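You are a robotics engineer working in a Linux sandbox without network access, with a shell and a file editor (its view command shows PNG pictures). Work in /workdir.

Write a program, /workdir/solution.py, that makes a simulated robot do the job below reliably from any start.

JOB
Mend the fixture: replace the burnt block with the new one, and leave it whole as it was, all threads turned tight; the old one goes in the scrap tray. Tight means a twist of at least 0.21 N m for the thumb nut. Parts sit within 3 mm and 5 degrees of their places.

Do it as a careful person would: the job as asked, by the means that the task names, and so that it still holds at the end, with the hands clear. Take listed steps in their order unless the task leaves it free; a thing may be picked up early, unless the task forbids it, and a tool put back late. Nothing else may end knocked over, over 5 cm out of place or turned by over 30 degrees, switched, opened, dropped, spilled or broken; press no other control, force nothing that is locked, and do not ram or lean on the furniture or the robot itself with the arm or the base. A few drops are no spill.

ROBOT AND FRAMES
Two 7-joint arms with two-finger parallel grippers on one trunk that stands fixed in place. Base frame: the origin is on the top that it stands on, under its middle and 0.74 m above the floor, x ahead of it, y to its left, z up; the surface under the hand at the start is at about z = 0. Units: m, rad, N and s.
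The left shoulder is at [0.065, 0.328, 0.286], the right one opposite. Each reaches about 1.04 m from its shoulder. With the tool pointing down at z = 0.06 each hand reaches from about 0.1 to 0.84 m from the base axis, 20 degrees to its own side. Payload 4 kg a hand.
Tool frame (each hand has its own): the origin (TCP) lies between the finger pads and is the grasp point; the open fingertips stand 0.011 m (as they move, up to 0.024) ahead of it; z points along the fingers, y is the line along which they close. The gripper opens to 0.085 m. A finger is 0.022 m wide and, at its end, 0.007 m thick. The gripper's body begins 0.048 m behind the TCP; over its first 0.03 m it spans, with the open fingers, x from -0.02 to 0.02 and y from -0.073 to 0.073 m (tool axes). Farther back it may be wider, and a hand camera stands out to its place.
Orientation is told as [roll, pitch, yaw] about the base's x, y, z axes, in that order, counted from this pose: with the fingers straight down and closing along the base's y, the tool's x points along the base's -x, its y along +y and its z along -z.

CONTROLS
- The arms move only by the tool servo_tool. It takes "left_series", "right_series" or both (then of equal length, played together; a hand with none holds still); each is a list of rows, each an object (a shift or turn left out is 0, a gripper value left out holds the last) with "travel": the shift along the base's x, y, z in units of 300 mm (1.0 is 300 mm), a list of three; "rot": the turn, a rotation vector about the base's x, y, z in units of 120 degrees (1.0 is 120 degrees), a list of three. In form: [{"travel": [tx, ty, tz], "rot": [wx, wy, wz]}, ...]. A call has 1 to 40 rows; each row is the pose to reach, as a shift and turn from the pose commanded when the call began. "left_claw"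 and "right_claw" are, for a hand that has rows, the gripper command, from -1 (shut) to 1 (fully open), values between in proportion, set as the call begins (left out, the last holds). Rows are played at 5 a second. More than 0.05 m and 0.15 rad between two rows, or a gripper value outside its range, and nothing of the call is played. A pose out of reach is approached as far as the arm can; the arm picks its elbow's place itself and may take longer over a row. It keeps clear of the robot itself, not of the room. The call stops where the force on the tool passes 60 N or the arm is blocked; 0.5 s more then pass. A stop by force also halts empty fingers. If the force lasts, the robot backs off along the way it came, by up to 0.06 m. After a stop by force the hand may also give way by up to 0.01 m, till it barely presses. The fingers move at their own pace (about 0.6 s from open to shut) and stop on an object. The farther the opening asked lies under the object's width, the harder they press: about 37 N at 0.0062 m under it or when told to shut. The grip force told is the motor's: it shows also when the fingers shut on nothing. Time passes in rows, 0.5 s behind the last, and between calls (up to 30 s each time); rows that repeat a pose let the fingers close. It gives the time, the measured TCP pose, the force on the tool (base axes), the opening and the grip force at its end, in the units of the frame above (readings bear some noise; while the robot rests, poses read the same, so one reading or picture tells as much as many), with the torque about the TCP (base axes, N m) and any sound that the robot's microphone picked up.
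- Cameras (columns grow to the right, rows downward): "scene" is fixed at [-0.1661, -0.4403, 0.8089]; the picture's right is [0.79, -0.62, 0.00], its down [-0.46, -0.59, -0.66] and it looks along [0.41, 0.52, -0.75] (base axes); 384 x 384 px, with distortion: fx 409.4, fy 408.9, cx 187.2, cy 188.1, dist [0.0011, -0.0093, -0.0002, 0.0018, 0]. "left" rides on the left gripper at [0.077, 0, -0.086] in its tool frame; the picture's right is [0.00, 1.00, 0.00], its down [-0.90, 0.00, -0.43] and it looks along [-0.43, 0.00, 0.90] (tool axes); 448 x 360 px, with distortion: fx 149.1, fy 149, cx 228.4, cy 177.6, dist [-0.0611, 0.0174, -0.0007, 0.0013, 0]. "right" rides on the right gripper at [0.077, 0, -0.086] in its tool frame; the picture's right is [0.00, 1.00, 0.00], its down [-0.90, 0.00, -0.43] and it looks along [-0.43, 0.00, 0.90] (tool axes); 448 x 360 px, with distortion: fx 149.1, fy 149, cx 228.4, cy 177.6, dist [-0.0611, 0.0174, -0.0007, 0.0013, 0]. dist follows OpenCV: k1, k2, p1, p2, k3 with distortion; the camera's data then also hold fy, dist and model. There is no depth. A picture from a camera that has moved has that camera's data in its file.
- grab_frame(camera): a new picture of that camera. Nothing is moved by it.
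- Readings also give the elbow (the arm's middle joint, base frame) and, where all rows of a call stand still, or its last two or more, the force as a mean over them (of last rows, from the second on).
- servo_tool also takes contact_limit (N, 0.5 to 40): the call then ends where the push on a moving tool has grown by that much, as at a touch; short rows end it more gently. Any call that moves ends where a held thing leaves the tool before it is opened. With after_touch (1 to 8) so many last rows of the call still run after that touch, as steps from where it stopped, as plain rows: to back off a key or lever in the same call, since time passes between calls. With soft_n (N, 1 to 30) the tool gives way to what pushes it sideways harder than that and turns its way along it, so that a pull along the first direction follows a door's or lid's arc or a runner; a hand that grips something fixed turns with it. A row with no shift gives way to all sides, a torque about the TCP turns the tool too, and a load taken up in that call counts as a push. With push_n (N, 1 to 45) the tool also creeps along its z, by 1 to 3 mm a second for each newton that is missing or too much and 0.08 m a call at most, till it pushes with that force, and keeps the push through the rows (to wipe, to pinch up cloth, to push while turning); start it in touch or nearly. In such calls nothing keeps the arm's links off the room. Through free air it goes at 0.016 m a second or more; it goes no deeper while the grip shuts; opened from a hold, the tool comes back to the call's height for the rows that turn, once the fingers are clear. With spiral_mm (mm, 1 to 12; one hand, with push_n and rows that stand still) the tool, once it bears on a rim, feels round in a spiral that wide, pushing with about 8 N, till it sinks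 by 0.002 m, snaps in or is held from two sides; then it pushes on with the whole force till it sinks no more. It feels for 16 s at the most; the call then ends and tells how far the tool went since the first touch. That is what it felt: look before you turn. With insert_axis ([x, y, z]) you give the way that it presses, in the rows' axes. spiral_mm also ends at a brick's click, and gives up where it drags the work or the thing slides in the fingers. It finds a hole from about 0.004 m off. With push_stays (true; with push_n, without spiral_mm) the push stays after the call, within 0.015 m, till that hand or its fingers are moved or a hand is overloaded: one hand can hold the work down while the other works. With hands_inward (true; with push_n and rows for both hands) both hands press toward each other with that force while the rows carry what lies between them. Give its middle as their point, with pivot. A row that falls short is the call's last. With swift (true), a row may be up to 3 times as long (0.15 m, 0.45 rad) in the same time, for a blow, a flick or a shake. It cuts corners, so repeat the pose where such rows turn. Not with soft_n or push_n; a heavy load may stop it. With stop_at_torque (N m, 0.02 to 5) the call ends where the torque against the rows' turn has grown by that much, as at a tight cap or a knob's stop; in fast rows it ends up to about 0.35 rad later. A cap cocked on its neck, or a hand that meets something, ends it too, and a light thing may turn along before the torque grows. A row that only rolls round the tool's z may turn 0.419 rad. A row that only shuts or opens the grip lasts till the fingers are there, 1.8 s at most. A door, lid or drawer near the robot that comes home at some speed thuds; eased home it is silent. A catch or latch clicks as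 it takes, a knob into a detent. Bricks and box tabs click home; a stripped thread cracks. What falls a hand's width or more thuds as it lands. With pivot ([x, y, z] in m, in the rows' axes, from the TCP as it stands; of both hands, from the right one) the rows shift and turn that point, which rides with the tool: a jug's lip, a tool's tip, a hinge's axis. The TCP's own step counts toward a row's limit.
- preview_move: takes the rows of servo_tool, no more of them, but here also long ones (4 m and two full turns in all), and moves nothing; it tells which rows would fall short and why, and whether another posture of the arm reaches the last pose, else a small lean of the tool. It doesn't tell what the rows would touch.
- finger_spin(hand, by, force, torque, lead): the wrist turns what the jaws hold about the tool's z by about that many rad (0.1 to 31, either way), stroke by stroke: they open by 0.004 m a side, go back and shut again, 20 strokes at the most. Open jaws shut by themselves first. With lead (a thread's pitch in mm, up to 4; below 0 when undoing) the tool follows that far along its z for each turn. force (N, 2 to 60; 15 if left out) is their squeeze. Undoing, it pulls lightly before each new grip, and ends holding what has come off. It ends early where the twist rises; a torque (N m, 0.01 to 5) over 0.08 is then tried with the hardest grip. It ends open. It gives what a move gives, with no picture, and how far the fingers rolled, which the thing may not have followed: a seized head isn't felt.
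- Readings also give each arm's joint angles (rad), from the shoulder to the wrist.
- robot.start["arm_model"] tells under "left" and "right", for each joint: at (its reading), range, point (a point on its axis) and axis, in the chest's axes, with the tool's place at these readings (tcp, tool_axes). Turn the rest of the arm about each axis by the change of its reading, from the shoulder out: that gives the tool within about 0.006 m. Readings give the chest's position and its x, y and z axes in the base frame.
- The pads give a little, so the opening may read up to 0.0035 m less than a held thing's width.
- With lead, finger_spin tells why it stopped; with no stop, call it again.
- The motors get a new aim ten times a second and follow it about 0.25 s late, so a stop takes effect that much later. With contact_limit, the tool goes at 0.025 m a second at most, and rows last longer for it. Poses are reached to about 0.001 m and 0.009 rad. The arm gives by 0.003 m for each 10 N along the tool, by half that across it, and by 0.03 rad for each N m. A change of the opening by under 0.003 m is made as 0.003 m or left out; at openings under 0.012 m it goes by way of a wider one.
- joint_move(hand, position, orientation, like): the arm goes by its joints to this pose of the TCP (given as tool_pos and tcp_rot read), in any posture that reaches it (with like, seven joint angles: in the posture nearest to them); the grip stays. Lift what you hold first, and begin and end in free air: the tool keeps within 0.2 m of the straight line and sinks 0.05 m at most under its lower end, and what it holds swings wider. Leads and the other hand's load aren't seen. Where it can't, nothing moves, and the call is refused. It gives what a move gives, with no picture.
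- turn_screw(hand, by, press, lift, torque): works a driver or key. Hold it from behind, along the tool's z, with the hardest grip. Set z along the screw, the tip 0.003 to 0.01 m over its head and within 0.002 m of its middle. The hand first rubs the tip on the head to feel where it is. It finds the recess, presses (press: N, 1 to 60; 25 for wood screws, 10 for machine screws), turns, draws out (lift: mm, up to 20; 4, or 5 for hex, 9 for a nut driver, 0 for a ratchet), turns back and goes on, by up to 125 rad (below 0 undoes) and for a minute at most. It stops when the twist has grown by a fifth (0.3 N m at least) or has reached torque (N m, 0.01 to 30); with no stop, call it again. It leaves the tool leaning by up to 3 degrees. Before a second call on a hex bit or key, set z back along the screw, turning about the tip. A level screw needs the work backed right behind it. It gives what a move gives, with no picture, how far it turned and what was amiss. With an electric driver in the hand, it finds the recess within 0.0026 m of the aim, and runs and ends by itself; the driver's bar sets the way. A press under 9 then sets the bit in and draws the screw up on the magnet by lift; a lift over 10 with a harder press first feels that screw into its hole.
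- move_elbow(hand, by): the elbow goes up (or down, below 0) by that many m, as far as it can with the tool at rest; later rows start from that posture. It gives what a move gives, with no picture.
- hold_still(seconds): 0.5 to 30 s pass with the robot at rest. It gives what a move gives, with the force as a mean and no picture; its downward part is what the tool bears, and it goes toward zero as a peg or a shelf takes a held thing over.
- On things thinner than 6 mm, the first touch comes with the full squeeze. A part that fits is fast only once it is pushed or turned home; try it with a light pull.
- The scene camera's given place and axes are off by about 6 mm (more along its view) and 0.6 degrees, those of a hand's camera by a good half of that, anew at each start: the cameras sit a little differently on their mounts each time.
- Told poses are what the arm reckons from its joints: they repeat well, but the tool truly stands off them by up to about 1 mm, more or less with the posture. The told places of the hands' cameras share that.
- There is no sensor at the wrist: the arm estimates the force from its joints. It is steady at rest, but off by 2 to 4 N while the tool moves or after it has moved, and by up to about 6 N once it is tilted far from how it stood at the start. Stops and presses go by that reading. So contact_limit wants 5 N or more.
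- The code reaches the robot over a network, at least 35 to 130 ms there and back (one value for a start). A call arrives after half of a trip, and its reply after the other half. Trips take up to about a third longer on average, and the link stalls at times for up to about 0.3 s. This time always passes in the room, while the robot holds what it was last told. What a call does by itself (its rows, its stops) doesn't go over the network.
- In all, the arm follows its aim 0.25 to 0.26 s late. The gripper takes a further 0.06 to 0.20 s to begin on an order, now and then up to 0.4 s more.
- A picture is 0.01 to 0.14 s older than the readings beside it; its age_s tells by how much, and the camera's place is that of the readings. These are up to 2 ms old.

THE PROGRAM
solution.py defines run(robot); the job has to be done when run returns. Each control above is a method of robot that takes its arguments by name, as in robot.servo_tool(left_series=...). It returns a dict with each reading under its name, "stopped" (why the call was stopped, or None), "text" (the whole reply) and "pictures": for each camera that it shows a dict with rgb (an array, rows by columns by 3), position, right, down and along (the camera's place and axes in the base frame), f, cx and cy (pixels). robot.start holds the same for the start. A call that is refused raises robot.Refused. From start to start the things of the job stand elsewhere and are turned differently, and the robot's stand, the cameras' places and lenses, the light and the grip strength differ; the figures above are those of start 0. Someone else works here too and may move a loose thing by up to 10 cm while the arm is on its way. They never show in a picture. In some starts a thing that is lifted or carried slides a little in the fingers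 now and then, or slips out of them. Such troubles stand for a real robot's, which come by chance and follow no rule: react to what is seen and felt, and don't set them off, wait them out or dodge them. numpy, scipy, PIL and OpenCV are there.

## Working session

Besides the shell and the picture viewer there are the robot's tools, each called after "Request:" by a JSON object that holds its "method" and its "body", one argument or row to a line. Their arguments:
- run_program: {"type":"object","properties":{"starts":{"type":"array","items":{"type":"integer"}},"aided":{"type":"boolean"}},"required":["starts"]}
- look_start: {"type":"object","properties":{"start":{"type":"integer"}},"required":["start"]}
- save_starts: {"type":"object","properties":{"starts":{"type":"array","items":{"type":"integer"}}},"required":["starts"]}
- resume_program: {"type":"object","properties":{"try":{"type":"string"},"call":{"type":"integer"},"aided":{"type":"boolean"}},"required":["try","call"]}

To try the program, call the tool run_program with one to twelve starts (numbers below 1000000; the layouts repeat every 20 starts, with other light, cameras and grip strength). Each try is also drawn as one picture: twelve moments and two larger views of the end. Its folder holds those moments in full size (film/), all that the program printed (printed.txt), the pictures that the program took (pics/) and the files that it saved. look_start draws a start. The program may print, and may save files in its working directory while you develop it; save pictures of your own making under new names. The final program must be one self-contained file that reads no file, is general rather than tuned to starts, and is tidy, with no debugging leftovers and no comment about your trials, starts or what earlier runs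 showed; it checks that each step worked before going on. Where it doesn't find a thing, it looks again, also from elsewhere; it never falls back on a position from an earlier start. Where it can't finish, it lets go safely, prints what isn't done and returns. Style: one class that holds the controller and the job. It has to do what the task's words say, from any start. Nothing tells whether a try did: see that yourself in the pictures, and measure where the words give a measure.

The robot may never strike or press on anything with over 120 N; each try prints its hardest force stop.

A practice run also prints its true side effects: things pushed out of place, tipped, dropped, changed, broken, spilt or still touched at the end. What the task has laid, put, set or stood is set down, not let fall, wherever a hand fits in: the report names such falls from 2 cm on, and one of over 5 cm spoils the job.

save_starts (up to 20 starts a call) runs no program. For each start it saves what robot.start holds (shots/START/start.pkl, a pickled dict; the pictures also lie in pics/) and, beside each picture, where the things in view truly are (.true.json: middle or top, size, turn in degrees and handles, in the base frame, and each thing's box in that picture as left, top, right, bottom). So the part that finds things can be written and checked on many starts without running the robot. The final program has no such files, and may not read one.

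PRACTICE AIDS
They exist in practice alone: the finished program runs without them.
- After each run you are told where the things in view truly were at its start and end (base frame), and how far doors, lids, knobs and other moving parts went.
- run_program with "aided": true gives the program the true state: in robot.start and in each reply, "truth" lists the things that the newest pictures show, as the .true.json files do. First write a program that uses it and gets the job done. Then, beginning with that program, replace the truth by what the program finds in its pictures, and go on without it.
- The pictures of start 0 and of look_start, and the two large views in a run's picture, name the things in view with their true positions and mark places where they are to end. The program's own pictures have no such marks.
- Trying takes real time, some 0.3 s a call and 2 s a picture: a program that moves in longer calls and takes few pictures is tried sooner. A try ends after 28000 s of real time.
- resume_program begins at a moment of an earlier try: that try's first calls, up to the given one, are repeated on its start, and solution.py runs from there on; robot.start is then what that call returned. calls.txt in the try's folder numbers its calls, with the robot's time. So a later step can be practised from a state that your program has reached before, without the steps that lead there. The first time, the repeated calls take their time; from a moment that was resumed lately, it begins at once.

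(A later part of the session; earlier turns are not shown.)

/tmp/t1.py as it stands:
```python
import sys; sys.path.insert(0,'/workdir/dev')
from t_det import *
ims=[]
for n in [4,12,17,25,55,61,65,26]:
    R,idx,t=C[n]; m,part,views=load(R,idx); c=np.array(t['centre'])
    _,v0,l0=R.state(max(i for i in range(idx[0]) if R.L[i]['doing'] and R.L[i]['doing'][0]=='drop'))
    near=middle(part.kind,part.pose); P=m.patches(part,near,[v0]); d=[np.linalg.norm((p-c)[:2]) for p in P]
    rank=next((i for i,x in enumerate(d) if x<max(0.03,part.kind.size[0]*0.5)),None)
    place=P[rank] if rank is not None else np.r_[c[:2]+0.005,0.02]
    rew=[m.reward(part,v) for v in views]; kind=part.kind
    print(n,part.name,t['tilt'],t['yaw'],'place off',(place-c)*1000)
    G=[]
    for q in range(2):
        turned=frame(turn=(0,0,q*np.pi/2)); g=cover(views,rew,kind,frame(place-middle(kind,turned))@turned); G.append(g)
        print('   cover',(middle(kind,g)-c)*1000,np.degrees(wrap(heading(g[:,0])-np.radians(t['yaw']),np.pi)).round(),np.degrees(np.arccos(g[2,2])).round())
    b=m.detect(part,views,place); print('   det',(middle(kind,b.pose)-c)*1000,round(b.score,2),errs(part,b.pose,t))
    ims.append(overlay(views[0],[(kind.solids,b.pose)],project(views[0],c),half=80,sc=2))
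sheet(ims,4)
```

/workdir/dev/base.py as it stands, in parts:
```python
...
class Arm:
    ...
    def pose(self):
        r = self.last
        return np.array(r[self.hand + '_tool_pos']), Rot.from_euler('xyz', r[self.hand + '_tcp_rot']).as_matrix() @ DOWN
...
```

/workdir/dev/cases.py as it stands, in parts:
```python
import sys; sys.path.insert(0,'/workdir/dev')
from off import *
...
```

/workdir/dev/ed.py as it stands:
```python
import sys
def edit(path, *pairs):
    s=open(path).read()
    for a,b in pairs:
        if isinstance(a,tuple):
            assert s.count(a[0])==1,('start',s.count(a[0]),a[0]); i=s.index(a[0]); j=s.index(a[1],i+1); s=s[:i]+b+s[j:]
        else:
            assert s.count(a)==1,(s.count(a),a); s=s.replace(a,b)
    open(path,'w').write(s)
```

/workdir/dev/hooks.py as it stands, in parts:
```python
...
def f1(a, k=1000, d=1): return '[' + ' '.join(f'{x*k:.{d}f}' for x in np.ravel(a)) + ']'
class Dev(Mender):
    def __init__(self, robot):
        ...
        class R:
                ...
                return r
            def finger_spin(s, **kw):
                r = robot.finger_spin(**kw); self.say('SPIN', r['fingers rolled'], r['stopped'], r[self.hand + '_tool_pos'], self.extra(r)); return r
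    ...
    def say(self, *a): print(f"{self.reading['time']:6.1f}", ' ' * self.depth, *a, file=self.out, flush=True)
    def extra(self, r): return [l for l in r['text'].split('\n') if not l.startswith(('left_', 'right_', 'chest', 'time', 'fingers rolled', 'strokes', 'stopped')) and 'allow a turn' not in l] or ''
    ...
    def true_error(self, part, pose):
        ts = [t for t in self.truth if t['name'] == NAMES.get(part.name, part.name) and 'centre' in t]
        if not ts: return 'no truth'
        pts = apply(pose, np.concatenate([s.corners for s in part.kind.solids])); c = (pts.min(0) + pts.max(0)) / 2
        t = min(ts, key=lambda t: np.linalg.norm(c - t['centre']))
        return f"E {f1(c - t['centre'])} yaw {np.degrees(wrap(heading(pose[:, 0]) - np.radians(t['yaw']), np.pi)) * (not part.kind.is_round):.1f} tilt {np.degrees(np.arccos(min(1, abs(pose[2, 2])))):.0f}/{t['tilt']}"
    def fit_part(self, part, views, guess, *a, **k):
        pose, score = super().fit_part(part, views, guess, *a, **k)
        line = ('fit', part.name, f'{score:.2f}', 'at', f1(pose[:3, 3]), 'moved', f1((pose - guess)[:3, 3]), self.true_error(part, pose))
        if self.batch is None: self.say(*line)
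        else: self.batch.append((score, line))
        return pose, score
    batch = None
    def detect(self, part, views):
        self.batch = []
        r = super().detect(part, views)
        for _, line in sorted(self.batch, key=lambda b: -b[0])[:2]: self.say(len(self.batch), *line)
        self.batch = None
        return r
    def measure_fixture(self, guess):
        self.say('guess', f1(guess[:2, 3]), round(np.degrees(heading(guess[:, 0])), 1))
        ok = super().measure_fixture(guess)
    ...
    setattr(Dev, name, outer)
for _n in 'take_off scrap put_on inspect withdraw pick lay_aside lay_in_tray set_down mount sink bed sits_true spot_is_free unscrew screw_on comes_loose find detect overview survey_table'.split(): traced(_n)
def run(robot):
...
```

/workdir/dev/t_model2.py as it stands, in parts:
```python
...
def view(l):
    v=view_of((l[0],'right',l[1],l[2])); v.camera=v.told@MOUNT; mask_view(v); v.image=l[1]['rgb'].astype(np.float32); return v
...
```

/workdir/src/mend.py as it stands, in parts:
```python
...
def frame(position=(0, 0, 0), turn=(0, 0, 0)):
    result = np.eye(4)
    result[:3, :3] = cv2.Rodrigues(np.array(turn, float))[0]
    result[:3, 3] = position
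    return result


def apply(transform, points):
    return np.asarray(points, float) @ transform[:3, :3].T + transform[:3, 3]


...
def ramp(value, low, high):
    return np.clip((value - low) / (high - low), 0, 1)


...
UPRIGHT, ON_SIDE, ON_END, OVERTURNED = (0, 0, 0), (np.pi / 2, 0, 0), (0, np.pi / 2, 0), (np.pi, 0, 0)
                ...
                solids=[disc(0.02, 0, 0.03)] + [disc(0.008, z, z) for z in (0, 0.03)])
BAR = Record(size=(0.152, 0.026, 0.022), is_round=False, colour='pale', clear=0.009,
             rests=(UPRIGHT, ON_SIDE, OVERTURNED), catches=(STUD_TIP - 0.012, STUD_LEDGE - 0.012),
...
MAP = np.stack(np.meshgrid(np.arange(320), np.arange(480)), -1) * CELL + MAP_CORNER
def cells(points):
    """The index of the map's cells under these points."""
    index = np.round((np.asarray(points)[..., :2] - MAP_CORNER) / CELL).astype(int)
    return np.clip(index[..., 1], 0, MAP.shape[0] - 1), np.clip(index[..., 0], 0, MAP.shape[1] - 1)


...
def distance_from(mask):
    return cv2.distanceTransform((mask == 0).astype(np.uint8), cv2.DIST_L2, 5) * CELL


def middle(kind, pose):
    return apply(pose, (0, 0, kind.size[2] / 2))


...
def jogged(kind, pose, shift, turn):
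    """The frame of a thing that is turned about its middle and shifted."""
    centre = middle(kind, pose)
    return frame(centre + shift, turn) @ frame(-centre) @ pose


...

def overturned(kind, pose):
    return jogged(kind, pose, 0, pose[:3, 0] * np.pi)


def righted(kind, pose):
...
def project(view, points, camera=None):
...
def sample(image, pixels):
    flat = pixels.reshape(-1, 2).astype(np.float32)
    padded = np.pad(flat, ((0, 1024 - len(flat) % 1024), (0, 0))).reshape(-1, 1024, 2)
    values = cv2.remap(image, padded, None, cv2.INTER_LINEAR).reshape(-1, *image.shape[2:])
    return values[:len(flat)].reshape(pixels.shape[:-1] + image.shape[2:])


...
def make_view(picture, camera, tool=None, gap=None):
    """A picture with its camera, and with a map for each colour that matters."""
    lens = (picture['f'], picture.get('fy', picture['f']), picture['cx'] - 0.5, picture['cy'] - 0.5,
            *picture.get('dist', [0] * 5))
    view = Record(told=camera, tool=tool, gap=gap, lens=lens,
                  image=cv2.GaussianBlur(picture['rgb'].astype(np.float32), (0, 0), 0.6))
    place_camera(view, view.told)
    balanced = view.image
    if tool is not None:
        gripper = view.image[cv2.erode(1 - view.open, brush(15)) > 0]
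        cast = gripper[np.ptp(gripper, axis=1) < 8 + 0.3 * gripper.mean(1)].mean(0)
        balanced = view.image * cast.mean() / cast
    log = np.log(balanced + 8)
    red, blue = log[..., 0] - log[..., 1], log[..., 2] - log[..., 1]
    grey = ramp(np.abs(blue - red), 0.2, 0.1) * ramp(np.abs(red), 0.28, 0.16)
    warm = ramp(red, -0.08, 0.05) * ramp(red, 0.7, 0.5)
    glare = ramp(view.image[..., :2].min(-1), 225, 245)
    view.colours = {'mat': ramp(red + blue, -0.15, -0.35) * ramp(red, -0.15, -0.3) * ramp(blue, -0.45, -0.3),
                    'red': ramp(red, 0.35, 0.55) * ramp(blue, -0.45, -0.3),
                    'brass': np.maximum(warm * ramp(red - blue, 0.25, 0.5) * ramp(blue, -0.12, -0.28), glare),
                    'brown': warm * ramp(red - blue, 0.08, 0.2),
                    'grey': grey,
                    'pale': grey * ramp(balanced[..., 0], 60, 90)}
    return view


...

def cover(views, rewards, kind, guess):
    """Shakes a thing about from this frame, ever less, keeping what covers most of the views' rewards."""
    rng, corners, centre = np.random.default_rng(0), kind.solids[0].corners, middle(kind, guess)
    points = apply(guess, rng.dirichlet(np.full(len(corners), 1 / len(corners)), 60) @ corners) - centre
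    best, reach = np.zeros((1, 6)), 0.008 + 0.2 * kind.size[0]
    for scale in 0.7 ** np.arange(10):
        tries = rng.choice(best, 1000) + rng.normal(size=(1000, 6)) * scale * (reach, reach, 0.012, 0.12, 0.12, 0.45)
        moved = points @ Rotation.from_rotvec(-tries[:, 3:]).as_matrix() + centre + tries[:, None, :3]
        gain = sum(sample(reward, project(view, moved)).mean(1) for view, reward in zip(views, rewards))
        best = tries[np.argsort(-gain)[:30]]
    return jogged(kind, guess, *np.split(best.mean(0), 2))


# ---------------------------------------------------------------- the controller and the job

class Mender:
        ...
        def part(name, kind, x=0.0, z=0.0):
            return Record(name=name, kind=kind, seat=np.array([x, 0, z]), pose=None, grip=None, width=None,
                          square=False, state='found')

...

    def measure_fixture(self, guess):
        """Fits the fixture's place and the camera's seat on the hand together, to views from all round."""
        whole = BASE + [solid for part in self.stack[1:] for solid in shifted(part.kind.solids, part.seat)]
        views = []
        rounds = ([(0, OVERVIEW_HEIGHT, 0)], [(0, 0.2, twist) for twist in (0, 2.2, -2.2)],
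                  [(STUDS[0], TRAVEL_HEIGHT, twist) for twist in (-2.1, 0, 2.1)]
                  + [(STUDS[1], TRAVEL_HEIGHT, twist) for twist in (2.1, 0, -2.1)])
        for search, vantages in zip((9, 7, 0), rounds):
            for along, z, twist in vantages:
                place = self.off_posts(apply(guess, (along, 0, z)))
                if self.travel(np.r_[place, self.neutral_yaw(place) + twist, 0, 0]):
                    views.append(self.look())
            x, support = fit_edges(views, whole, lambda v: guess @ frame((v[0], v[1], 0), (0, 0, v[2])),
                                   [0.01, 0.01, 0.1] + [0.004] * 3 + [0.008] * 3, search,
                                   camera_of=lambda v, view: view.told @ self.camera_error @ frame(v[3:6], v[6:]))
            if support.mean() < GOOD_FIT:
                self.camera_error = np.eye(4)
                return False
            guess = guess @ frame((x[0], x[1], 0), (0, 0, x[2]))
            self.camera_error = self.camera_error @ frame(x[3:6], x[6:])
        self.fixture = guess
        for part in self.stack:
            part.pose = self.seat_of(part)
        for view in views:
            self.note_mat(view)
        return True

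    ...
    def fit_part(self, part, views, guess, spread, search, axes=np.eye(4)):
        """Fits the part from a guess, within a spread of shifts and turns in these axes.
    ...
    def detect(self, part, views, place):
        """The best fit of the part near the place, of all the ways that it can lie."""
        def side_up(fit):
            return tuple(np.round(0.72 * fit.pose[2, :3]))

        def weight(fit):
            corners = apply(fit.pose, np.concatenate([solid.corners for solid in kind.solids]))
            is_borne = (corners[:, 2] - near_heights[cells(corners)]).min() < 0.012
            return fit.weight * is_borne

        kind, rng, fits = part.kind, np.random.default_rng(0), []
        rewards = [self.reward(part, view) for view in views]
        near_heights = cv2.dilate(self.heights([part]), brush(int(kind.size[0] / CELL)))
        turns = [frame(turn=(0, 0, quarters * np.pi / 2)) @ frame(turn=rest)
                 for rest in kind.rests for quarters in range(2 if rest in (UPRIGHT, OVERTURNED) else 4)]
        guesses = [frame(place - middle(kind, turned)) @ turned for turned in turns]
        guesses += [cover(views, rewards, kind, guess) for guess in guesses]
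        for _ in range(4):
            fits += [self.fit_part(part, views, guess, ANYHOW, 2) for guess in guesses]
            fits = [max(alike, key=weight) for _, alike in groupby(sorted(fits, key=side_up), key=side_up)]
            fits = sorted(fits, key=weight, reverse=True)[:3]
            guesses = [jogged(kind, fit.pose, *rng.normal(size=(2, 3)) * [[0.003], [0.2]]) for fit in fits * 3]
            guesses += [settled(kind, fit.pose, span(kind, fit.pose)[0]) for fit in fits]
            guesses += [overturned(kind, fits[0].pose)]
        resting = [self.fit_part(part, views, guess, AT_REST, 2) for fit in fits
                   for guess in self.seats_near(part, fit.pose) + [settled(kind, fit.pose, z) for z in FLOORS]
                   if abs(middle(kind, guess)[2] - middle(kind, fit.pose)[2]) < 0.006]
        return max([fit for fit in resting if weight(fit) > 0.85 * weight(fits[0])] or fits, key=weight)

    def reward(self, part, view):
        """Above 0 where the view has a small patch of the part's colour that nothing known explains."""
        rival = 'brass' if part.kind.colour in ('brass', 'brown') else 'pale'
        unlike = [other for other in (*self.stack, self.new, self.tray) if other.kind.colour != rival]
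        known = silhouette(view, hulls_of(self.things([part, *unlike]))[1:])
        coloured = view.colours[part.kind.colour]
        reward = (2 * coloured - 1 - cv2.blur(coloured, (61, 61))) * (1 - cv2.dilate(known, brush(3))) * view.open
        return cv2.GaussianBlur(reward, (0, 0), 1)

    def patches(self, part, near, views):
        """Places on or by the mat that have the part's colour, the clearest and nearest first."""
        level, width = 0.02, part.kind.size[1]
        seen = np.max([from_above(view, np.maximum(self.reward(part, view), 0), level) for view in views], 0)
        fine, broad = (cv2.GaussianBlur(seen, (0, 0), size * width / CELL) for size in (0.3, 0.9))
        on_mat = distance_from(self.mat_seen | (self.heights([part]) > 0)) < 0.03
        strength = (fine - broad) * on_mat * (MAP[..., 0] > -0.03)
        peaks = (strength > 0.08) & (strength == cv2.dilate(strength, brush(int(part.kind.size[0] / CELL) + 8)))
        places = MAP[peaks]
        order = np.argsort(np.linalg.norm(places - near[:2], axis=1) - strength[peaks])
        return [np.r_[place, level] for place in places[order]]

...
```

View /tmp/m.png

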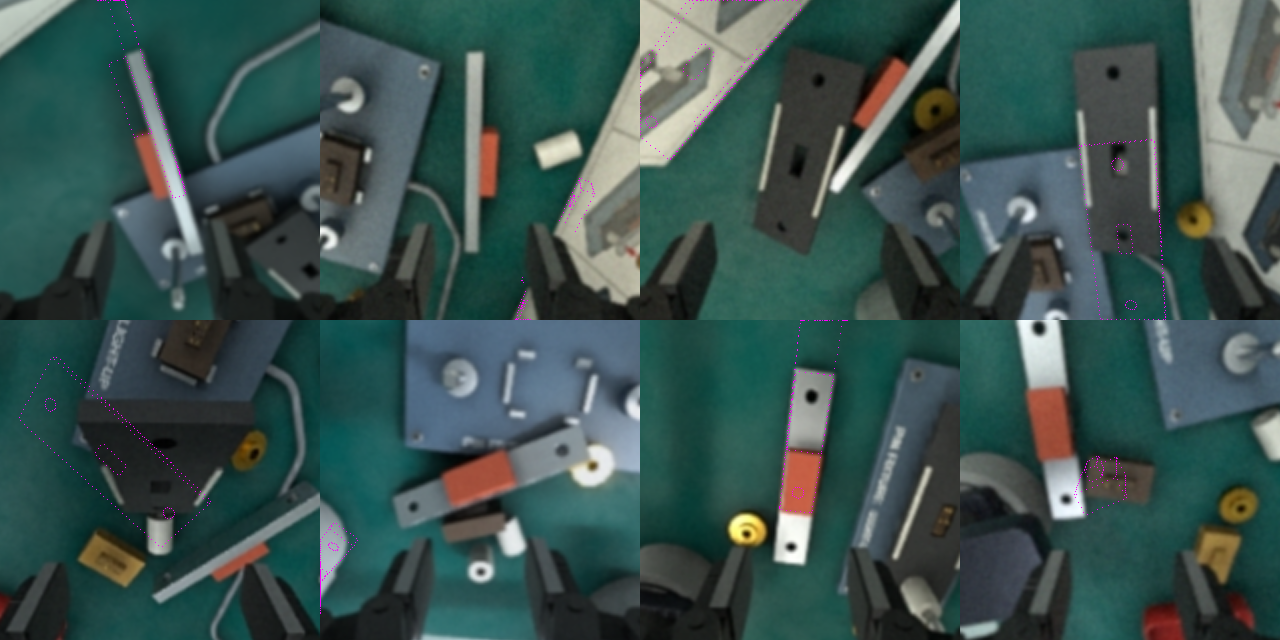

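```bash
cd /workdir; cat > /tmp/e.py <<'EOF'
import sys; sys.path.insert(0,'/workdir/dev')
from ed import edit
edit('/workdir/src/mend.py',
(("def cover(views, rewards, kind, guess):","# ---------------------------------------------------------------- the controller"),
'''def cover(views, rewards, kind, guess):
    """Shakes a thing about from this frame, ever less, keeping what covers most of the views' rewards."""
    rng, corners, centre = np.random.default_rng(0), kind.solids[0].corners, middle(kind, guess)
    points = apply(guess, rng.dirichlet(np.full(len(corners), 1 / len(corners)), 60) @ corners) - centre
    best, reach = np.zeros((1, 6)), 0.008 + 0.2 * kind.size[0]
    for scale in 0.7 ** np.arange(10):
        tries = rng.choice(best, 1000) + rng.normal(size=(1000, 6)) * scale * (reach, reach, 0.012, 0.12, 0.12, 0.45)
        moved = points @ Rotation.from_rotvec(-tries[:, 3:]).as_matrix() + centre + tries[:, None, :3]
        gain = sum(sample(reward, project(view, moved)).mean(1) for view, reward in zip(views, rewards))
        strayed = np.linalg.norm(moved[..., :2] - centre[:2], axis=-1).min(1) > 0.025
        best = tries[np.argsort(9 * strayed + 100 * np.maximum(0, -moved[..., 2].min(1)) - gain)[:30]]
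    return jogged(kind, guess, *np.split(best.mean(0), 2))


'''),
("is_round=False, colour='pale', clear=0.009,","is_round=False, colour='pale and red', clear=0.009,"),
("""                    'pale': grey * ramp(balanced[..., 0], 60, 90)}
""","""                    'pale': grey * ramp(balanced[..., 0], 60, 90)}
    view.colours['pale and red'] = np.maximum(view.colours['pale'], view.colours['red'])
"""),
("""        rival = 'brass' if part.kind.colour in ('brass', 'brown') else 'pale'
        unlike = [other for other in (*self.stack, self.new, self.tray) if other.kind.colour != rival]
""","""        rivals = ('brass',) if part.kind.colour in ('brass', 'brown') else ('pale', 'red', 'pale and red')
        unlike = [other for other in (*self.stack, self.new, self.tray) if other.kind.colour not in rivals]
"""),
)
EOF
python /tmp/e.py; cd dev; time python t_det.py
```

```text
BAD 10 sleeve z 9 t 90 0.83 e3.3 t78 y0      rank 0/13  3s
BAD 12 bar    z13 t 90 0.40 e108.7 t159 y-14 rank 1/8  4s
BAD 22 bar    z11 t180 0.27 e76.3 t90 y-83   rank 0/7  4s
BAD 35 block  z25 t 44 0.59 e3.0 t14 y-1     rank 0/1  4s
BAD 46 bar    z13 t 90 0.52 e16.2 t90 y0     rank 1/7  4s
BAD 55 plate  z65 t 55 0.21 e48.2 t18 y18    rank 0/3  3s
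BAD 57 block  z15 t 90 0.66 e5.8 t106 y0     rank 0/1  4s
BAD 61 bar    z26 t147 0.65 e1.6 t165 y-0    rank 0/5  5s
62 of 70 ranks [0, 0, 0, 0, 0, 0, 0, 0, 0, 0, 0, 0, 1, 0, 0, 0, 0, 0, 0, 0, 0, 0, 0, 0, 0, 0, 0, 0, 0, 0, 0, 0, 0, 0, 0, 0, 0, 0, 0, 0, 0, 0, 0, 0, 0, 0, 1, 0, 0, 0, 0, 0, 1, 0, 0, 0, 0, 0, 0, 0, 0, 0, 0, 0, 0, 0, 0, 0, 0, 0]
bridge bar [0.27, 0.4, 0.52, 0.65, 0.7, 0.72, 0.75, 0.76, 0.8, 0.87]
burnt block [0.59, 0.6, 0.64, 0.66, 0.71]
nest plate [0.21, 0.72, 0.73, 0.74, 0.75, 0.75, 0.79, 0.83, 0.87]
new block [0.58, 0.59, 0.62, 0.68, 0.71, 0.76]
sleeve [0.65, 0.74, 0.74, 0.74, 0.74, 0.76, 0.78, 0.82, 0.83, 0.84, 0.84, 0.88, 0.89, 0.9, 0.94, 0.94, 0.94, 0.95, 0.97]
thumb nut [0.59, 0.59, 0.61, 0.63, 0.63, 0.67, 0.68, 0.69, 0.75, 0.75, 0.76, 0.76, 0.77, 0.77, 0.77, 0.78, 0.79, 0.79, 0.8, 0.8, 0.85]
neg []
real	2m1.793s
user	3m57.728s
sys	0m0.732s
```

```bash
cd /workdir/dev; sed -i 's/for n in \[4,12,17,25,55,61,65,26\]/for n in [12,22,46,61,35,57,10,55]/' /tmp/t1.py; python /tmp/t1.py
```

```text
12 bridge bar 90 -72.0 place off [46.5 30.5  7. ]
   cover [115.1   66.39  30.42] -62.0 9.0
   cover [ 91.17 -43.84  11.57] -11.0 14.0
   det [ 98.22 -46.67  -1.37] 0.4 (np.False_, 'e108.7 t159 y-14')
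22 bridge bar 180 -100.0 place off [-72. -17.   9.]
   cover [-145.55  -27.29   15.61] -70.0 20.0
   cover [-126.64   40.14   42.35] 29.0 38.0
   det [-73.46 -19.42   7.49] 0.27 (np.False_, 'e76.3 t90 y-83')
46 bridge bar 90 -65.0 place off [-22.5  59.    7. ]
   cover [ 13.43 -33.9    7.89] 0.0 34.0
   cover [ 15.09 -34.58   5.29] 1.0 11.0
   det [15.43 -4.87 -0.01] 0.52 (np.False_, 'e16.2 t90 y0')
61 bridge bar 147 -59.0 place off [-0.5 11.  -6. ]
   cover [ -0.56  -4.07 -21.17] -0.0 10.0
   cover [ -1.73  -4.96 -23.95] -0.0 10.0
   det [-0.97 -1.12 -0.58] 0.65 (np.False_, 'e1.6 t165 y-0')
35 new block 44 -43.0 place off [-1.5 -3.5 -5. ]
   cover [-0.21 -1.79 -5.81] -1.0 26.0
   cover [-2.35 -3.74 -4.99] 0.0 26.0
   det [-1.19 -2.44 -5.35] 0.59 (np.False_, 'e3.0 t14 y-1')
57 burnt block 90 109.0 place off [-3.5  0.5  5. ]
   cover [-0.96 -0.6  -3.02] 2.0 20.0
   cover [-5.03 -1.98 -0.09] -14.0 29.0
   det [-0.93 -1.3   1.86] 0.66 (np.False_, 'e5.8 t106 y0')
10 sleeve 90 -43.0 place off [ 3.5 -3.  11. ]
   cover [-0.83 -1.62  6.38] 61.0 4.0
   cover [-1.51 -2.7   6.81] 54.0 9.0
   det [-1.77 -1.73  2.18] 0.83 (np.False_, 'e3.3 t78 y0')
55 nest plate 55 -68.0 place off [-38.5   3.  -45. ]
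   cover [ 22.65 -32.38 -43.15] 24.0 18.0
   cover [ 38.97 -32.15 -26.99] 29.0 28.0
   det [ 20.69 -33.65 -28.2 ] 0.21 (np.False_, 'e48.2 t18 y18')
```

View /tmp/m.png

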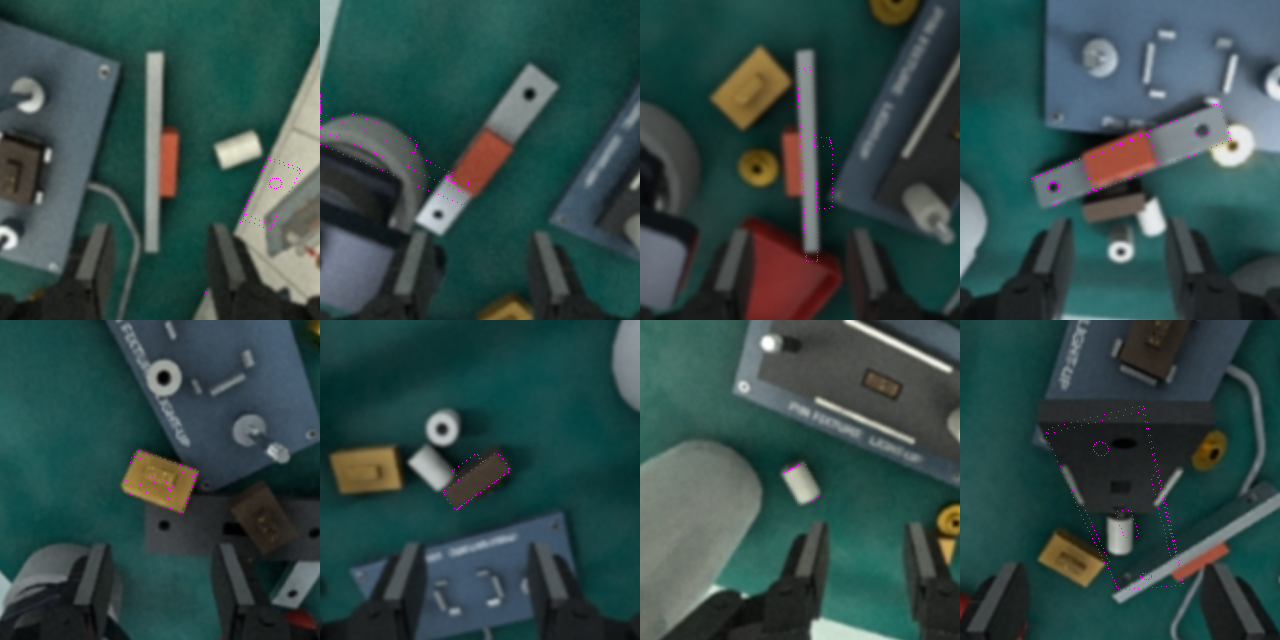

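```bash
cd /workdir; cat > /tmp/e.py <<'EOF'
import sys; sys.path.insert(0,'/workdir/dev')
from ed import edit
edit('/workdir/src/mend.py',
('''def cover(views, rewards, kind, guess):
    """Shakes a thing about from this frame, ever less, keeping what covers most of the views' rewards."""''',
'''def cover(views, rewards, ground, kind, guess):
    """Shakes a thing about over the ground, ever less, keeping the frames that cover most of the views' rewards."""'''),
("""        gain = sum(sample(reward, project(view, moved)).mean(1) for view, reward in zip(views, rewards))
        strayed = np.linalg.norm(moved[..., :2] - centre[:2], axis=-1).min(1) > 0.025
        best = tries[np.argsort(9 * strayed + 100 * np.maximum(0, -moved[..., 2].min(1)) - gain)[:30]]
""","""        gains = sum(sample(reward, project(view, moved)) for view, reward in zip(views, rewards))
        gain = np.where(ground[cells(moved)] & (moved[..., 2] > 0), gains, -len(views)).mean(1)
        strayed = np.linalg.norm(moved[..., :2] - centre[:2], axis=-1).min(1) > 0.025
        best = tries[np.argsort(9 * strayed - gain)[:30]]
"""),
("        guesses += [cover(views, rewards, kind, guess) for guess in guesses]\n","        guesses += [cover(views, rewards, ground, kind, guess) for guess in guesses]\n"),
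("        rewards = [self.reward(part, view) for view in views]\n","        rewards, ground = [self.reward(part, view) for view in views], self.ground(part, 0.01)\n"),
("""        on_mat = distance_from(self.mat_seen | (self.heights([part]) > 0)) < 0.03
        strength = (fine - broad) * on_mat * (MAP[..., 0] > -0.03)
""","""        strength = (fine - broad) * self.ground(part, 0.03) * (MAP[..., 0] > -0.03)
"""),
("""    def patches(self, part, near, views):""",'''    def ground(self, part, margin):
        """A map of where the part can lie: on mat that has been seen, on known things, or this far beside them."""
        heights = self.heights([])
        distances = distance_from((self.mat_seen | (heights > 0)) & (heights < 0.095))
        return distances < margin + part.kind.size[1] * (part.pose is None)

    def patches(self, part, near, views):'''),
("""            guesses += [overturned(kind, fits[0].pose)]
""","""            guesses += [frame(centre - apply(turned, core)) @ turned
                        for core in [kind.solids[0].corners.mean(0)] for centre in [apply(fits[0].pose, core)]
                        for turned in [overturned(kind, fits[0].pose)]]
"""),
)
edit('/workdir/src/mend.py',
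("""            guesses += [frame(centre - apply(turned, core)) @ turned
                        for core in [kind.solids[0].corners.mean(0)] for centre in [apply(fits[0].pose, core)]
                        for turned in [overturned(kind, fits[0].pose)]]
""","""            guesses += [overturned(kind, fits[0].pose)]
"""),
('''def overturned(kind, pose):
    return jogged(kind, pose, 0, pose[:3, 0] * np.pi)
''','''def overturned(kind, pose):
    """The frame of a thing that is turned over while its main body stays in place."""
    return pose @ frame((0, 0, kind.solids[0].bottom + kind.solids[0].top), OVERTURNED)
'''))
EOF
python /tmp/e.py; cd dev; time python t_det.py neg
```

```text
BAD 10 sleeve z 9 t 90 0.83 e3.2 t76 y0      rank 0/13  2s
BAD 12 bar    z13 t 90 0.44 e80.4 t76 y-12   rank 1/8  4s
BAD 22 bar    z11 t180 0.28 e75.3 t120 y-75  rank 0/7  5s
BAD 55 plate  z65 t 55 0.22 e26.9 t175 y19   rank 0/3  3s
BAD 57 block  z15 t 90 0.66 e5.8 t106 y0     rank 0/1  4s
BAD 61 bar    z26 t147 0.65 e1.6 t165 y-0    rank 0/5  5s
64 of 70 ranks [0, 0, 0, 0, 0, 0, 0, 0, 0, 0, 0, 0, 1, 0, 0, 0, 0, 0, 0, 0, 0, 0, 0, 0, 0, 0, 0, 0, 0, 0, 0, 0, 0, 0, 0, 0, 0, 0, 0, 0, 0, 0, 0, 0, 0, 0, 1, 0, 0, 0, 0, 0, 1, 0, 0, 0, 0, 0, 0, 0, 0, 0, 0, 0, 0, 0, 0, 0, 0, 0]
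bridge bar [0.28, 0.44, 0.65, 0.69, 0.7, 0.72, 0.74, 0.76, 0.8, 0.86]
burnt block [0.59, 0.6, 0.64, 0.66, 0.71]
nest plate [0.22, 0.72, 0.73, 0.74, 0.75, 0.75, 0.79, 0.83, 0.87]
new block [0.58, 0.61, 0.65, 0.68, 0.71, 0.76]
sleeve [0.65, 0.73, 0.74, 0.74, 0.74, 0.76, 0.78, 0.82, 0.83, 0.84, 0.84, 0.88, 0.89, 0.9, 0.94, 0.94, 0.94, 0.95, 0.97]
thumb nut [0.59, 0.6, 0.61, 0.63, 0.63, 0.67, 0.68, 0.69, 0.75, 0.75, 0.75, 0.77, 0.77, 0.77, 0.77, 0.78, 0.79, 0.79, 0.79, 0.8, 0.85]
neg [(0.94, 41, 'sleeve', [121.0, 179.0, 31.0]), (0.81, 34, 'thumb nut', [233.0, -57.0, 14.0]), (0.77, 67, 'sleeve', [214.0, 148.0, 46.0]), (0.71, 12, 'bridge bar', [33.0, 101.0, 74.0]), (0.62, 45, 'thumb nut', [132.0, 177.0, 11.0]), (0.61, 30, 'sleeve', [429.0, 14.0, 12.0]), (0.58, 67, 'sleeve', [197.0, 148.0, 49.0]), (0.58, 54, 'sleeve', [167.0, 95.0, 10.0]), (0.58, 13, 'sleeve', [361.0, 93.0, 17.0]), (0.57, 53, 'sleeve', [166.0, 128.0, 13.0]), (0.57, 30, 'sleeve', [374.0, 279.0, 12.0]), (0.53, 36, 'sleeve', [49.0, -25.0, 35.0])]
real	3m26.458s
user	6m47.668s
sys	0m1.066s
```

```bash
cd /workdir; cat > /tmp/e.py <<'EOF'
import sys; sys.path.insert(0,'/workdir/dev')
from ed import edit
edit('/workdir/dev/hooks.py',
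(("    def fit_part(self, part, views, guess, *a, **k):","    def measure_fixture"),
'''    def fit_part(self, part, views, guess, *a, **k):
        fit = super().fit_part(part, views, guess, *a, **k)
        if not self.batch: self.say('fit', part.name, f'{fit.score:.2f}', 'at', f1(fit.pose[:3, 3]), 'moved', f1((fit.pose - guess)[:3, 3]), self.true_error(part, fit.pose))
        return fit
    batch = False
    def detect(self, part, views, place):
        self.batch = True
        fit = super().detect(part, views, place)
        self.batch = False
        self.say('DETECT', part.name, f'{fit.score:.2f}', 'place', f1(place), 'at', f1(middle(part.kind, fit.pose)), 'up', f1(fit.pose[:3, 2], 1, 2), self.true_error(part, fit.pose))
        return fit
    def take_hold(self, part, width):
        super().take_hold(part, width)
        if not part.square: self.say('NOT SQUARE', part.name, 'width', width, 'up in tool', f1(part.grip[:3, 2], 1, 2), 'at', f1(part.grip[:3, 3]))
'''),
("find detect overview survey_table'","find search overview survey_table grasp'"),
("""            def finger_spin(s, **kw):""","""            def joint_move(s, **kw):
                r = robot.joint_move(**kw); self.say('JOINT MOVE', f1(r[self.hand + '_joint angles'], 1, 1), self.extra(r)); return r
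            def finger_spin(s, **kw):"""),
)
EOF
python /tmp/e.py; dev/build.sh; cat dev/sum.py dev/ev.sh dev/mv.sh; awk 'length>120{print FILENAME": "FNR}' src/mend.py
```

```text
1310 src/mend.py
#!/usr/bin/env python
# one-screen summary of runs: odd events and insertion statistics
import sys,re,glob
for d in sorted(sum([glob.glob(f'/workdir/runs/{a}*') for a in sys.argv[1:]],[])):
    try: L=open(d+'/out.txt').read().split('\n')
    except FileNotFoundError: print(d,'no log'); continue
    print('==',d.split('/')[-1], open(d+'/printed.txt').read().strip()[:110], '|', L[-2].strip())
    ins=[]; cur=None; spins=[]; odd=[]
    for l in L:
        s=' '.join(l.split())
        if 'FIXTURE' in s: print('  ',s[:130])
        if '> mount' in s: cur=[s.split('> mount ')[1].split()[-1],0,'']; ins.append(cur)
        if cur and re.search(r'\. 26 to',s) and 'gap' in s and prev_sink: cur[1]+=1
        if '>' in s.split()[1:2]: prev_sink='> sink' in s
        if 'SPIN' in s: spins.append(s.split()[2]+('T' if 'torque' in s else '?'))
        if 'FALSE' in s and not any(k in s for k in ('comes_loose','detect')): odd.append(s.replace(' FALSE','').replace('< ',''))
        if 'out of reach' in s: odd.append(s.split()[0]+' REACH')
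        if 'leant' in s: odd.append(s.split()[0]+' '+s[s.index('leant')-18:][:60])
        if 'CRASH' in s: odd.append('CRASH')
        m=re.search(r"\[['\"](.*)",s)
        if m and 'out of reach' not in s and 'leant' not in s: odd.append(s.split()[0]+' '+m.group(1)[:70])
    print('   mounts',' '.join(f'{n}:{k}' for n,k,_ in ins),'| spins',' '.join(spins),'| picks',sum('> pick' in l for l in L),'overviews',sum('> overview' in l for l in L))
    if odd: print('   odd:','; '.join(odd)[:900])
#!/bin/bash
# events without the moves
grep -v "^ *[0-9.]* *\. " /workdir/runs/$1/out.txt | grep -v "LOOK\|> find\|> set_down\|> spot_is" | sed 's/  */ /g' | cut -c1-${2:-130}
#!/bin/bash
# moves between two times
awk -v a=$2 -v b=$3 '$1>=a && $1<=b' /workdir/runs/$1/out.txt | sed 's/  */ /g; s/ el [0-9.]*//; s/stopped in row \([0-9]*\) ([a-z]* hand): /r\1 /; s/ -*0.00 -*0.00\]/]/' | cut -c1-${4:-150}
src/mend.py: 630
src/mend.py: 1021
```

Request:
{"method": "run_program", "body": {
  "starts": [12,3],
  "aided": true
}}

```text
start 12: the program ran to its end; ended at 652 s after 437 calls; force stops 0; side effects: none; picture: runs/025_start12/film.png
truly, at the start (base frame, m): new block middle [0.141, -0.022, 0.013], turned -131.0 degrees; nest plate middle [0.105, 0.13, 0.033], turned -90.0 degrees; bridge bar middle [0.105, 0.13, 0.065], turned -90.0 degrees; white sleeve middle [0.105, 0.19, 0.051], turned -90.0 degrees; white sleeve middle [0.105, 0.07, 0.051], turned -90.0 degrees; thumb nut middle [0.105, 0.19, 0.083], turned -90.0 degrees; thumb nut middle [0.105, 0.07, 0.083], turned -90.0 degrees; burnt block middle [0.105, 0.13, 0.025], turned -90.0 degrees; scrap tray top [0.045, -0.2, 0.004], turned -93.0 degrees; fixture leaflet middle [0.338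, 0.143, 0.133], turned -86.0 degrees
truly, at the end (base frame, m): new block middle [0.141, -0.022, 0.013], turned -131.0 degrees; nest plate middle [0.28, -0.51, 0.005], turned 135.0 degrees; bridge bar middle [0.34, -0.39, 0.011], turned -90.0 degrees; white sleeve middle [0.32, -0.21, 0.015], turned -90.0 degrees; white sleeve middle [0.4, -0.41, 0.015], turned -135.0 degrees; thumb nut middle [0.01, 0.18, 0.008], turned -106.0 degrees; thumb nut middle [0.18, -0.069, 0.008], turned 152.0 degrees; burnt block middle [0.048, -0.181, 0.017], turned -79.0 degrees; scrap tray top [0.045, -0.2, 0.004], turned -93.0 degrees; fixture leaflet middle [0.338, 0.143, 0.133], turned -86.0 degrees; scrap tray middle [0.045, -0.2, 0.014], turned -93.0 degrees
Stopped: the new block could not be brought to its place. Not done: fit a new block; fit a nest plate; fit a sleeve; fit a sleeve; fit a bridge bar; fit a thumb nut; fit a thumb nut; check the finished job

start 3: the program ran to its end; ended at 939 s after 489 calls; force stops 0; side effects: none; picture: runs/025_start3/film.png
truly, at the start (base frame, m): new block middle [0.056, 0.165, 0.013], turned 140.0 degrees; nest plate middle [0.205, 0.13, 0.033], turned -90.0 degrees; bridge bar middle [0.205, 0.13, 0.065], turned -90.0 degrees; white sleeve middle [0.205, 0.19, 0.051], turned -90.0 degrees; white sleeve middle [0.205, 0.07, 0.051], turned -90.0 degrees; thumb nut middle [0.205, 0.19, 0.083], turned -90.0 degrees; thumb nut middle [0.205, 0.07, 0.083], turned -90.0 degrees; scrap tray top [0.154, -0.057, 0.004], turned -25.0 degrees; fixture leaflet middle [0.473, 0.202, 0.133], turned -75.0 degrees; scrap tray middle [0.154, -0.057, 0.014], turned -25.0 degrees
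truly, at the end (base frame, m): new block middle [0.205, 0.13, 0.025], turned 90.0 degrees; nest plate middle [0.206, 0.13, 0.033], turned -90.0 degrees; bridge bar middle [0.205, 0.131, 0.065], turned -90.0 degrees; white sleeve middle [0.205, 0.19, 0.051], turned -99.0 degrees; white sleeve middle [0.205, 0.07, 0.051], turned -74.0 degrees; thumb nut middle [0.205, 0.19, 0.083], turned 8.0 degrees; thumb nut middle [0.205, 0.07, 0.083], turned -6.0 degrees; burnt block middle [0.154, -0.057, 0.017], turned -108.0 degrees; scrap tray top [0.154, -0.057, 0.004], turned -25.0 degrees; scrap tray middle [0.154, -0.057, 0.014], turned -25.0 degrees
```

```bash
cd /workdir; python dev/sum.py 025; dev/ev.sh 025_start12 170 | sed -n 1,30p; dev/ev.sh 025_start12 170 | grep -n "put_on" | head -2
```

```text
== 025_start12 Stopped: the new block could not be brought to its place. Not done: fit a new block; fit a nest plate; fit a s | 651.9  END real 892
   43.4 FIXTURE [105.2 130.1] 90.13 cam [2.2 3.0 -6.8] [-0.06 0.13 0.01] E [0.2 0.1 0.0] yaw 0.1 tilt 0/0
   mounts  | spins  | picks 21 overviews 3
   odd: 547.7 grasp; 547.7 pick; 555.6 grasp; 555.6 pick; 563.5 grasp; 563.5 pick; 571.4 grasp; 571.4 pick; 579.2 grasp; 579.2 pick; 587.0 grasp; 587.0 pick; 594.9 grasp; 594.9 pick; 602.8 grasp; 602.8 pick; 610.6 grasp; 610.6 pick; 618.5 grasp; 618.5 pick; 626.3 grasp; 626.3 pick; 634.1 grasp; 634.1 pick; 642.0 grasp; 642.0 pick; 649.8 grasp; 649.8 pick
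== 025_start3  | 938.5  END real 1310
   44.5 FIXTURE [204.9 129.8] 89.98 cam [0.1 3.0 0.5] [0.08 -0.15 0.05] E [-0.1 -0.2 0.0] yaw -0.0 tilt 0/0
   mounts block:0 plate:0 sleeve:0 sleeve:0 bar:0 nut:0 nut:0 | spins 5.62T 0.175T 4.992T 0.017T | picks 14 overviews 3
 16.7 guess [102.5 130.0] 90.0
 43.4 FIXTURE [105.2 130.1] 90.13 cam [2.2 3.0 -6.8] [-0.06 0.13 0.01] E [0.2 0.1 0.0] yaw 0.1 tilt 0/0
 43.4 > survey_table 
 43.4 > overview 
 48.8 > overview 
 51.2 > overview 
 54.5 > search scrap tray
 68.0 DETECT scrap tray 0.72 place [47.5 -200.0 20.0] at [45.3 -199.6 14.3] up [0.00 0.00 1.00] E [0.3 0.4 0.3] yaw 0.4 tilt 0/0
 68.0 > search new block
 85.7 DETECT new block 0.75 place [145.0 -20.0 20.0] at [141.4 -21.5 8.1] up [-0.00 0.00 1.00] E [0.4 0.5 -0.4] yaw 0.0 tilt 0/0
 85.7 > take_off thumb nut
 93.0 fit thumb nut 0.92 at [105.1 190.1 76.0] moved [0.0 0.0 -0.0] E [0.1 0.1 0.5] yaw -0.0 tilt 0/0
 93.0 > pick thumb nut
 93.0 > unscrew thumb nut
 251.5 > comes_loose 
 253.4 < comes_loose FALSE
 259.4 > comes_loose 
 262.4 > lay_aside thumb nut
 273.4 fit thumb nut 0.93 at [10.3 180.3 -0.0] moved [0.3 0.3 -0.0] E [0.3 0.3 -0.5] yaw -0.0 tilt 0/0
 273.4 > take_off thumb nut
 276.4 fit thumb nut 0.92 at [105.2 70.0 76.0] moved [-0.1 -0.1 -0.0] E [0.2 -0.0 0.5] yaw 0.0 tilt 0/0
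 276.4 > pick thumb nut
 276.4 > unscrew thumb nut
 384.1 > comes_loose 
 387.0 > lay_aside thumb nut
 396.9 fit thumb nut 0.93 at [179.9 -69.4 -0.0] moved [-0.1 0.6 -0.0] E [-0.1 -0.4 -0.5] yaw 0.0 tilt 0/0
 396.9 > take_off bridge bar
 399.5 fit bridge bar 0.96 at [105.3 130.4 54.0] moved [0.1 0.3 0.0] E [0.3 0.4 0.0] yaw 0.2 tilt 0/0
 399.5 > pick bridge bar
 399.5 > grasp bridge bar
58: 538.2 > put_on new block
```

```bash
cd /workdir; dev/mv.sh 025_start12 536 566 190
```

```text
 536.7 . 5 to [41.3 -174.2 145.0] [-1.37 -0.26 -0.23] err [0.5 -0.0 1.3] [3 0 -1] F [0 0 0] gap [43.5] q [1.0 0.5 -1.2 2.3 0.5 1.1 -0.8] 
 538.2 . 4 to [41.3 -174.2 145.0] [-1.37] err [-0.0 1.0 2.9] [-1 -13 -5] F [2 0 -0] gap [43.5] q [0.2 0.4 -1.8 2.5 0.5 0.8 -0.6] 
 538.2 > find burnt block
 538.2 LOOK 41
 538.2 fit burnt block 0.87 at [48.5 -181.2 4.0] moved [2.4 -1.9 0.0] E [0.5 -0.2 -0.5] yaw 0.6 tilt 0/0
 538.2 > put_on new block
 538.2 > find new block
 540.8 . 9 to [141.4 -21.5 145.0] [-1.77] err [0.5 1.3 2.3] [4 -9 1] F [-0 -1 1] gap [43.5] q [0.5 0.6 -1.2 2.1 0.7 0.9 -0.6] 
 540.8 LOOK 42
 540.8 fit new block 0.95 at [141.5 -21.3 0.1] moved [0.1 0.2 0.0] E [0.5 0.7 -0.4] yaw 0.2 tilt 0/0
 540.8 > pick new block
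 540.8 > grasp new block
 542.5 . 5 to [141.5 -21.3 145.0] [-2.28] err [0.1 1.3 2.6] [0 -9 5] F [-0 1 1] gap [43.5] q [0.5 0.5 -1.0 2.1 0.5 0.9 -1.0] 
 543.7 . 3 to [141.5 -21.3 63.2] [-2.28] err [-0.3 0.7 2.3] [2 -10 6] F [-0 1 0] gap [43.5] q [0.7 0.6 -0.8 2.2 0.8 0.6 -1.2] 
 543.7 LOOK 43
 543.7 fit new block 0.97 at [141.1 -21.8 0.1] moved [-0.4 -0.5 0.0] E [0.1 0.2 -0.4] yaw 0.2 tilt 0/0
 544.8 . 2 to [141.1 -21.8 63.2] [-2.28] err [0.3 1.4 2.5] [2 -10 6] F [-0 1 0] gap [43.5] q [0.7 0.6 -0.8 2.2 0.8 0.6 -1.2] 
 547.0 . 7 to [141.1 -21.8 28.2] [-2.28] err [-0.3 0.7 2.9] [2 -10 6] F [0 -0 1] gap [43.5] q [0.8 0.7 -0.7 2.2 0.9 0.5 -1.4] 
 547.7 . 1 to [141.1 -21.8 28.2] [-2.28] err [-0.2 1.0 3.1] [2 -10 6] F [0 -0 1] gap [43.5] q [0.8 0.7 -0.7 2.2 0.9 0.5 -1.4] 
 547.7 < grasp FALSE
 547.7 < pick FALSE
 549.3 . 5 to [141.1 -21.8 145.0] [-2.28] err [-0.5 1.0 2.1] [2 -10 6] F [-0 1 -1] gap [43.5] q [0.5 0.5 -1.0 2.1 0.5 0.9 -1.0] 
 549.3 > find new block
 549.3 LOOK 44
 549.3 fit new block 0.96 at [141.4 -21.5 0.1] moved [0.4 0.2 0.0] E [0.4 0.5 -0.4] yaw -0.0 tilt 0/0
 549.3 > pick new block
 549.3 > grasp new block
 550.5 . 2 to [141.4 -21.5 145.0] [-2.29] err [0.3 1.0 2.1] [-3 -10 7] F [-0 0 -0] gap [43.5] q [0.5 0.5 -1.0 2.1 0.5 0.9 -1.0] 
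 551.6 . 3 to [141.4 -21.5 63.2] [-2.29] err [-0.5 0.8 1.9] [-3 -10 7] F [1 -1 0] gap [43.5] q [0.7 0.6 -0.8 2.2 0.8 0.6 -1.3] 
 551.6 LOOK 45
 551.6 fit new block 0.96 at [141.7 -21.5 0.2] moved [0.2 0.1 0.0] E [0.7 0.6 -0.3] yaw 0.2 tilt 0/0
 552.7 . 2 to [141.6 -21.4 63.2] [-2.29] err [-0.2 1.3 2.3] [-3 -10 7] F [1 -0 -0] gap [43.5] q [0.7 0.6 -0.8 2.2 0.8 0.6 -1.3] 
 554.9 . 7 to [141.7 -21.4 28.2] [-2.29] err [0.0 0.9 2.5] [-3 -10 7] F [-1 -0 0] gap [43.5] q [0.8 0.7 -0.7 2.2 0.9 0.5 -1.4] 
 555.6 . 1 to [141.7 -21.4 28.2] [-2.29] err [0.1 1.0 2.7] [-3 -9 5] F [-1 -0 1] gap [43.5] q [0.8 0.7 -0.7 2.2 0.9 0.5 -1.4] 
 555.6 < grasp FALSE
 555.6 < pick FALSE
 557.2 . 5 to [141.7 -21.4 145.0] [-2.29] err [-0.2 0.8 2.6] [-3 -9 5] F [1 0 -1] gap [43.5] q [0.5 0.5 -1.0 2.1 0.5 0.9 -1.0] 
 557.2 > find new block
 557.2 LOOK 46
 557.2 fit new block 0.98 at [141.3 -21.6 0.1] moved [-0.3 -0.2 0.0] E [0.3 0.4 -0.4] yaw 0.3 tilt 0/0
 557.2 > pick new block
 557.2 > grasp new block
 558.4 . 2 to [141.3 -21.6 145.0] [-2.28] err [0.2 1.0 2.4] [0 -10 6] F [1 0 -0] gap [43.5] q [0.5 0.5 -1.0 2.1 0.5 0.9 -1.0] 
 559.5 . 3 to [141.3 -21.6 63.3] [-2.28] err [-0.0 1.3 3.0] [0 -10 6] F [0 0 1] gap [43.5] q [0.7 0.6 -0.8 2.2 0.8 0.6 -1.2] 
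 559.5 LOOK 47
 559.5 fit new block 0.95 at [141.6 -21.4 0.2] moved [0.3 0.2 0.0] E [0.6 0.6 -0.3] yaw 0.2 tilt 0/0
 560.6 . 2 to [141.6 -21.4 63.3] [-2.28] err [-0.3 1.1 3.0] [0 -9 5] F [0 0 1] gap [43.5] q [0.7 0.6 -0.8 2.2 0.8 0.6 -1.2] 
 562.8 . 7 to [141.6 -21.4 28.3] [-2.28] err [-0.5 0.6 2.4] [0 -10 6] F [-1 0 0] gap [43.5] q [0.8 0.7 -0.7 2.2 0.9 0.5 -1.4] 
 563.5 . 1 to [141.6 -21.4 28.3] [-2.28] err [-0.4 0.8 2.6] [0 -9 5] F [-1 0 0] gap [43.5] q [0.8 0.7 -0.7 2.2 0.9 0.5 -1.4] 
 563.5 < grasp FALSE
 563.5 < pick FALSE
 565.1 . 5 to [141.6 -21.4 145.0] [-2.28] err [-0.6 1.3 2.6] [0 -9 5] F [-2 0 1] gap [43.5] q [0.5 0.5 -1.0 2.1 0.5 0.9 -1.0] 
 565.1 > find new block
 565.1 LOOK 48
 565.1 fit new block 0.97 at [141.6 -21.1 0.1] moved [-0.0 0.2 0.0] E [0.6 0.9 -0.4] yaw 0.0 tilt 0/0
 565.1 > pick new block
 565.1 > grasp new block
```

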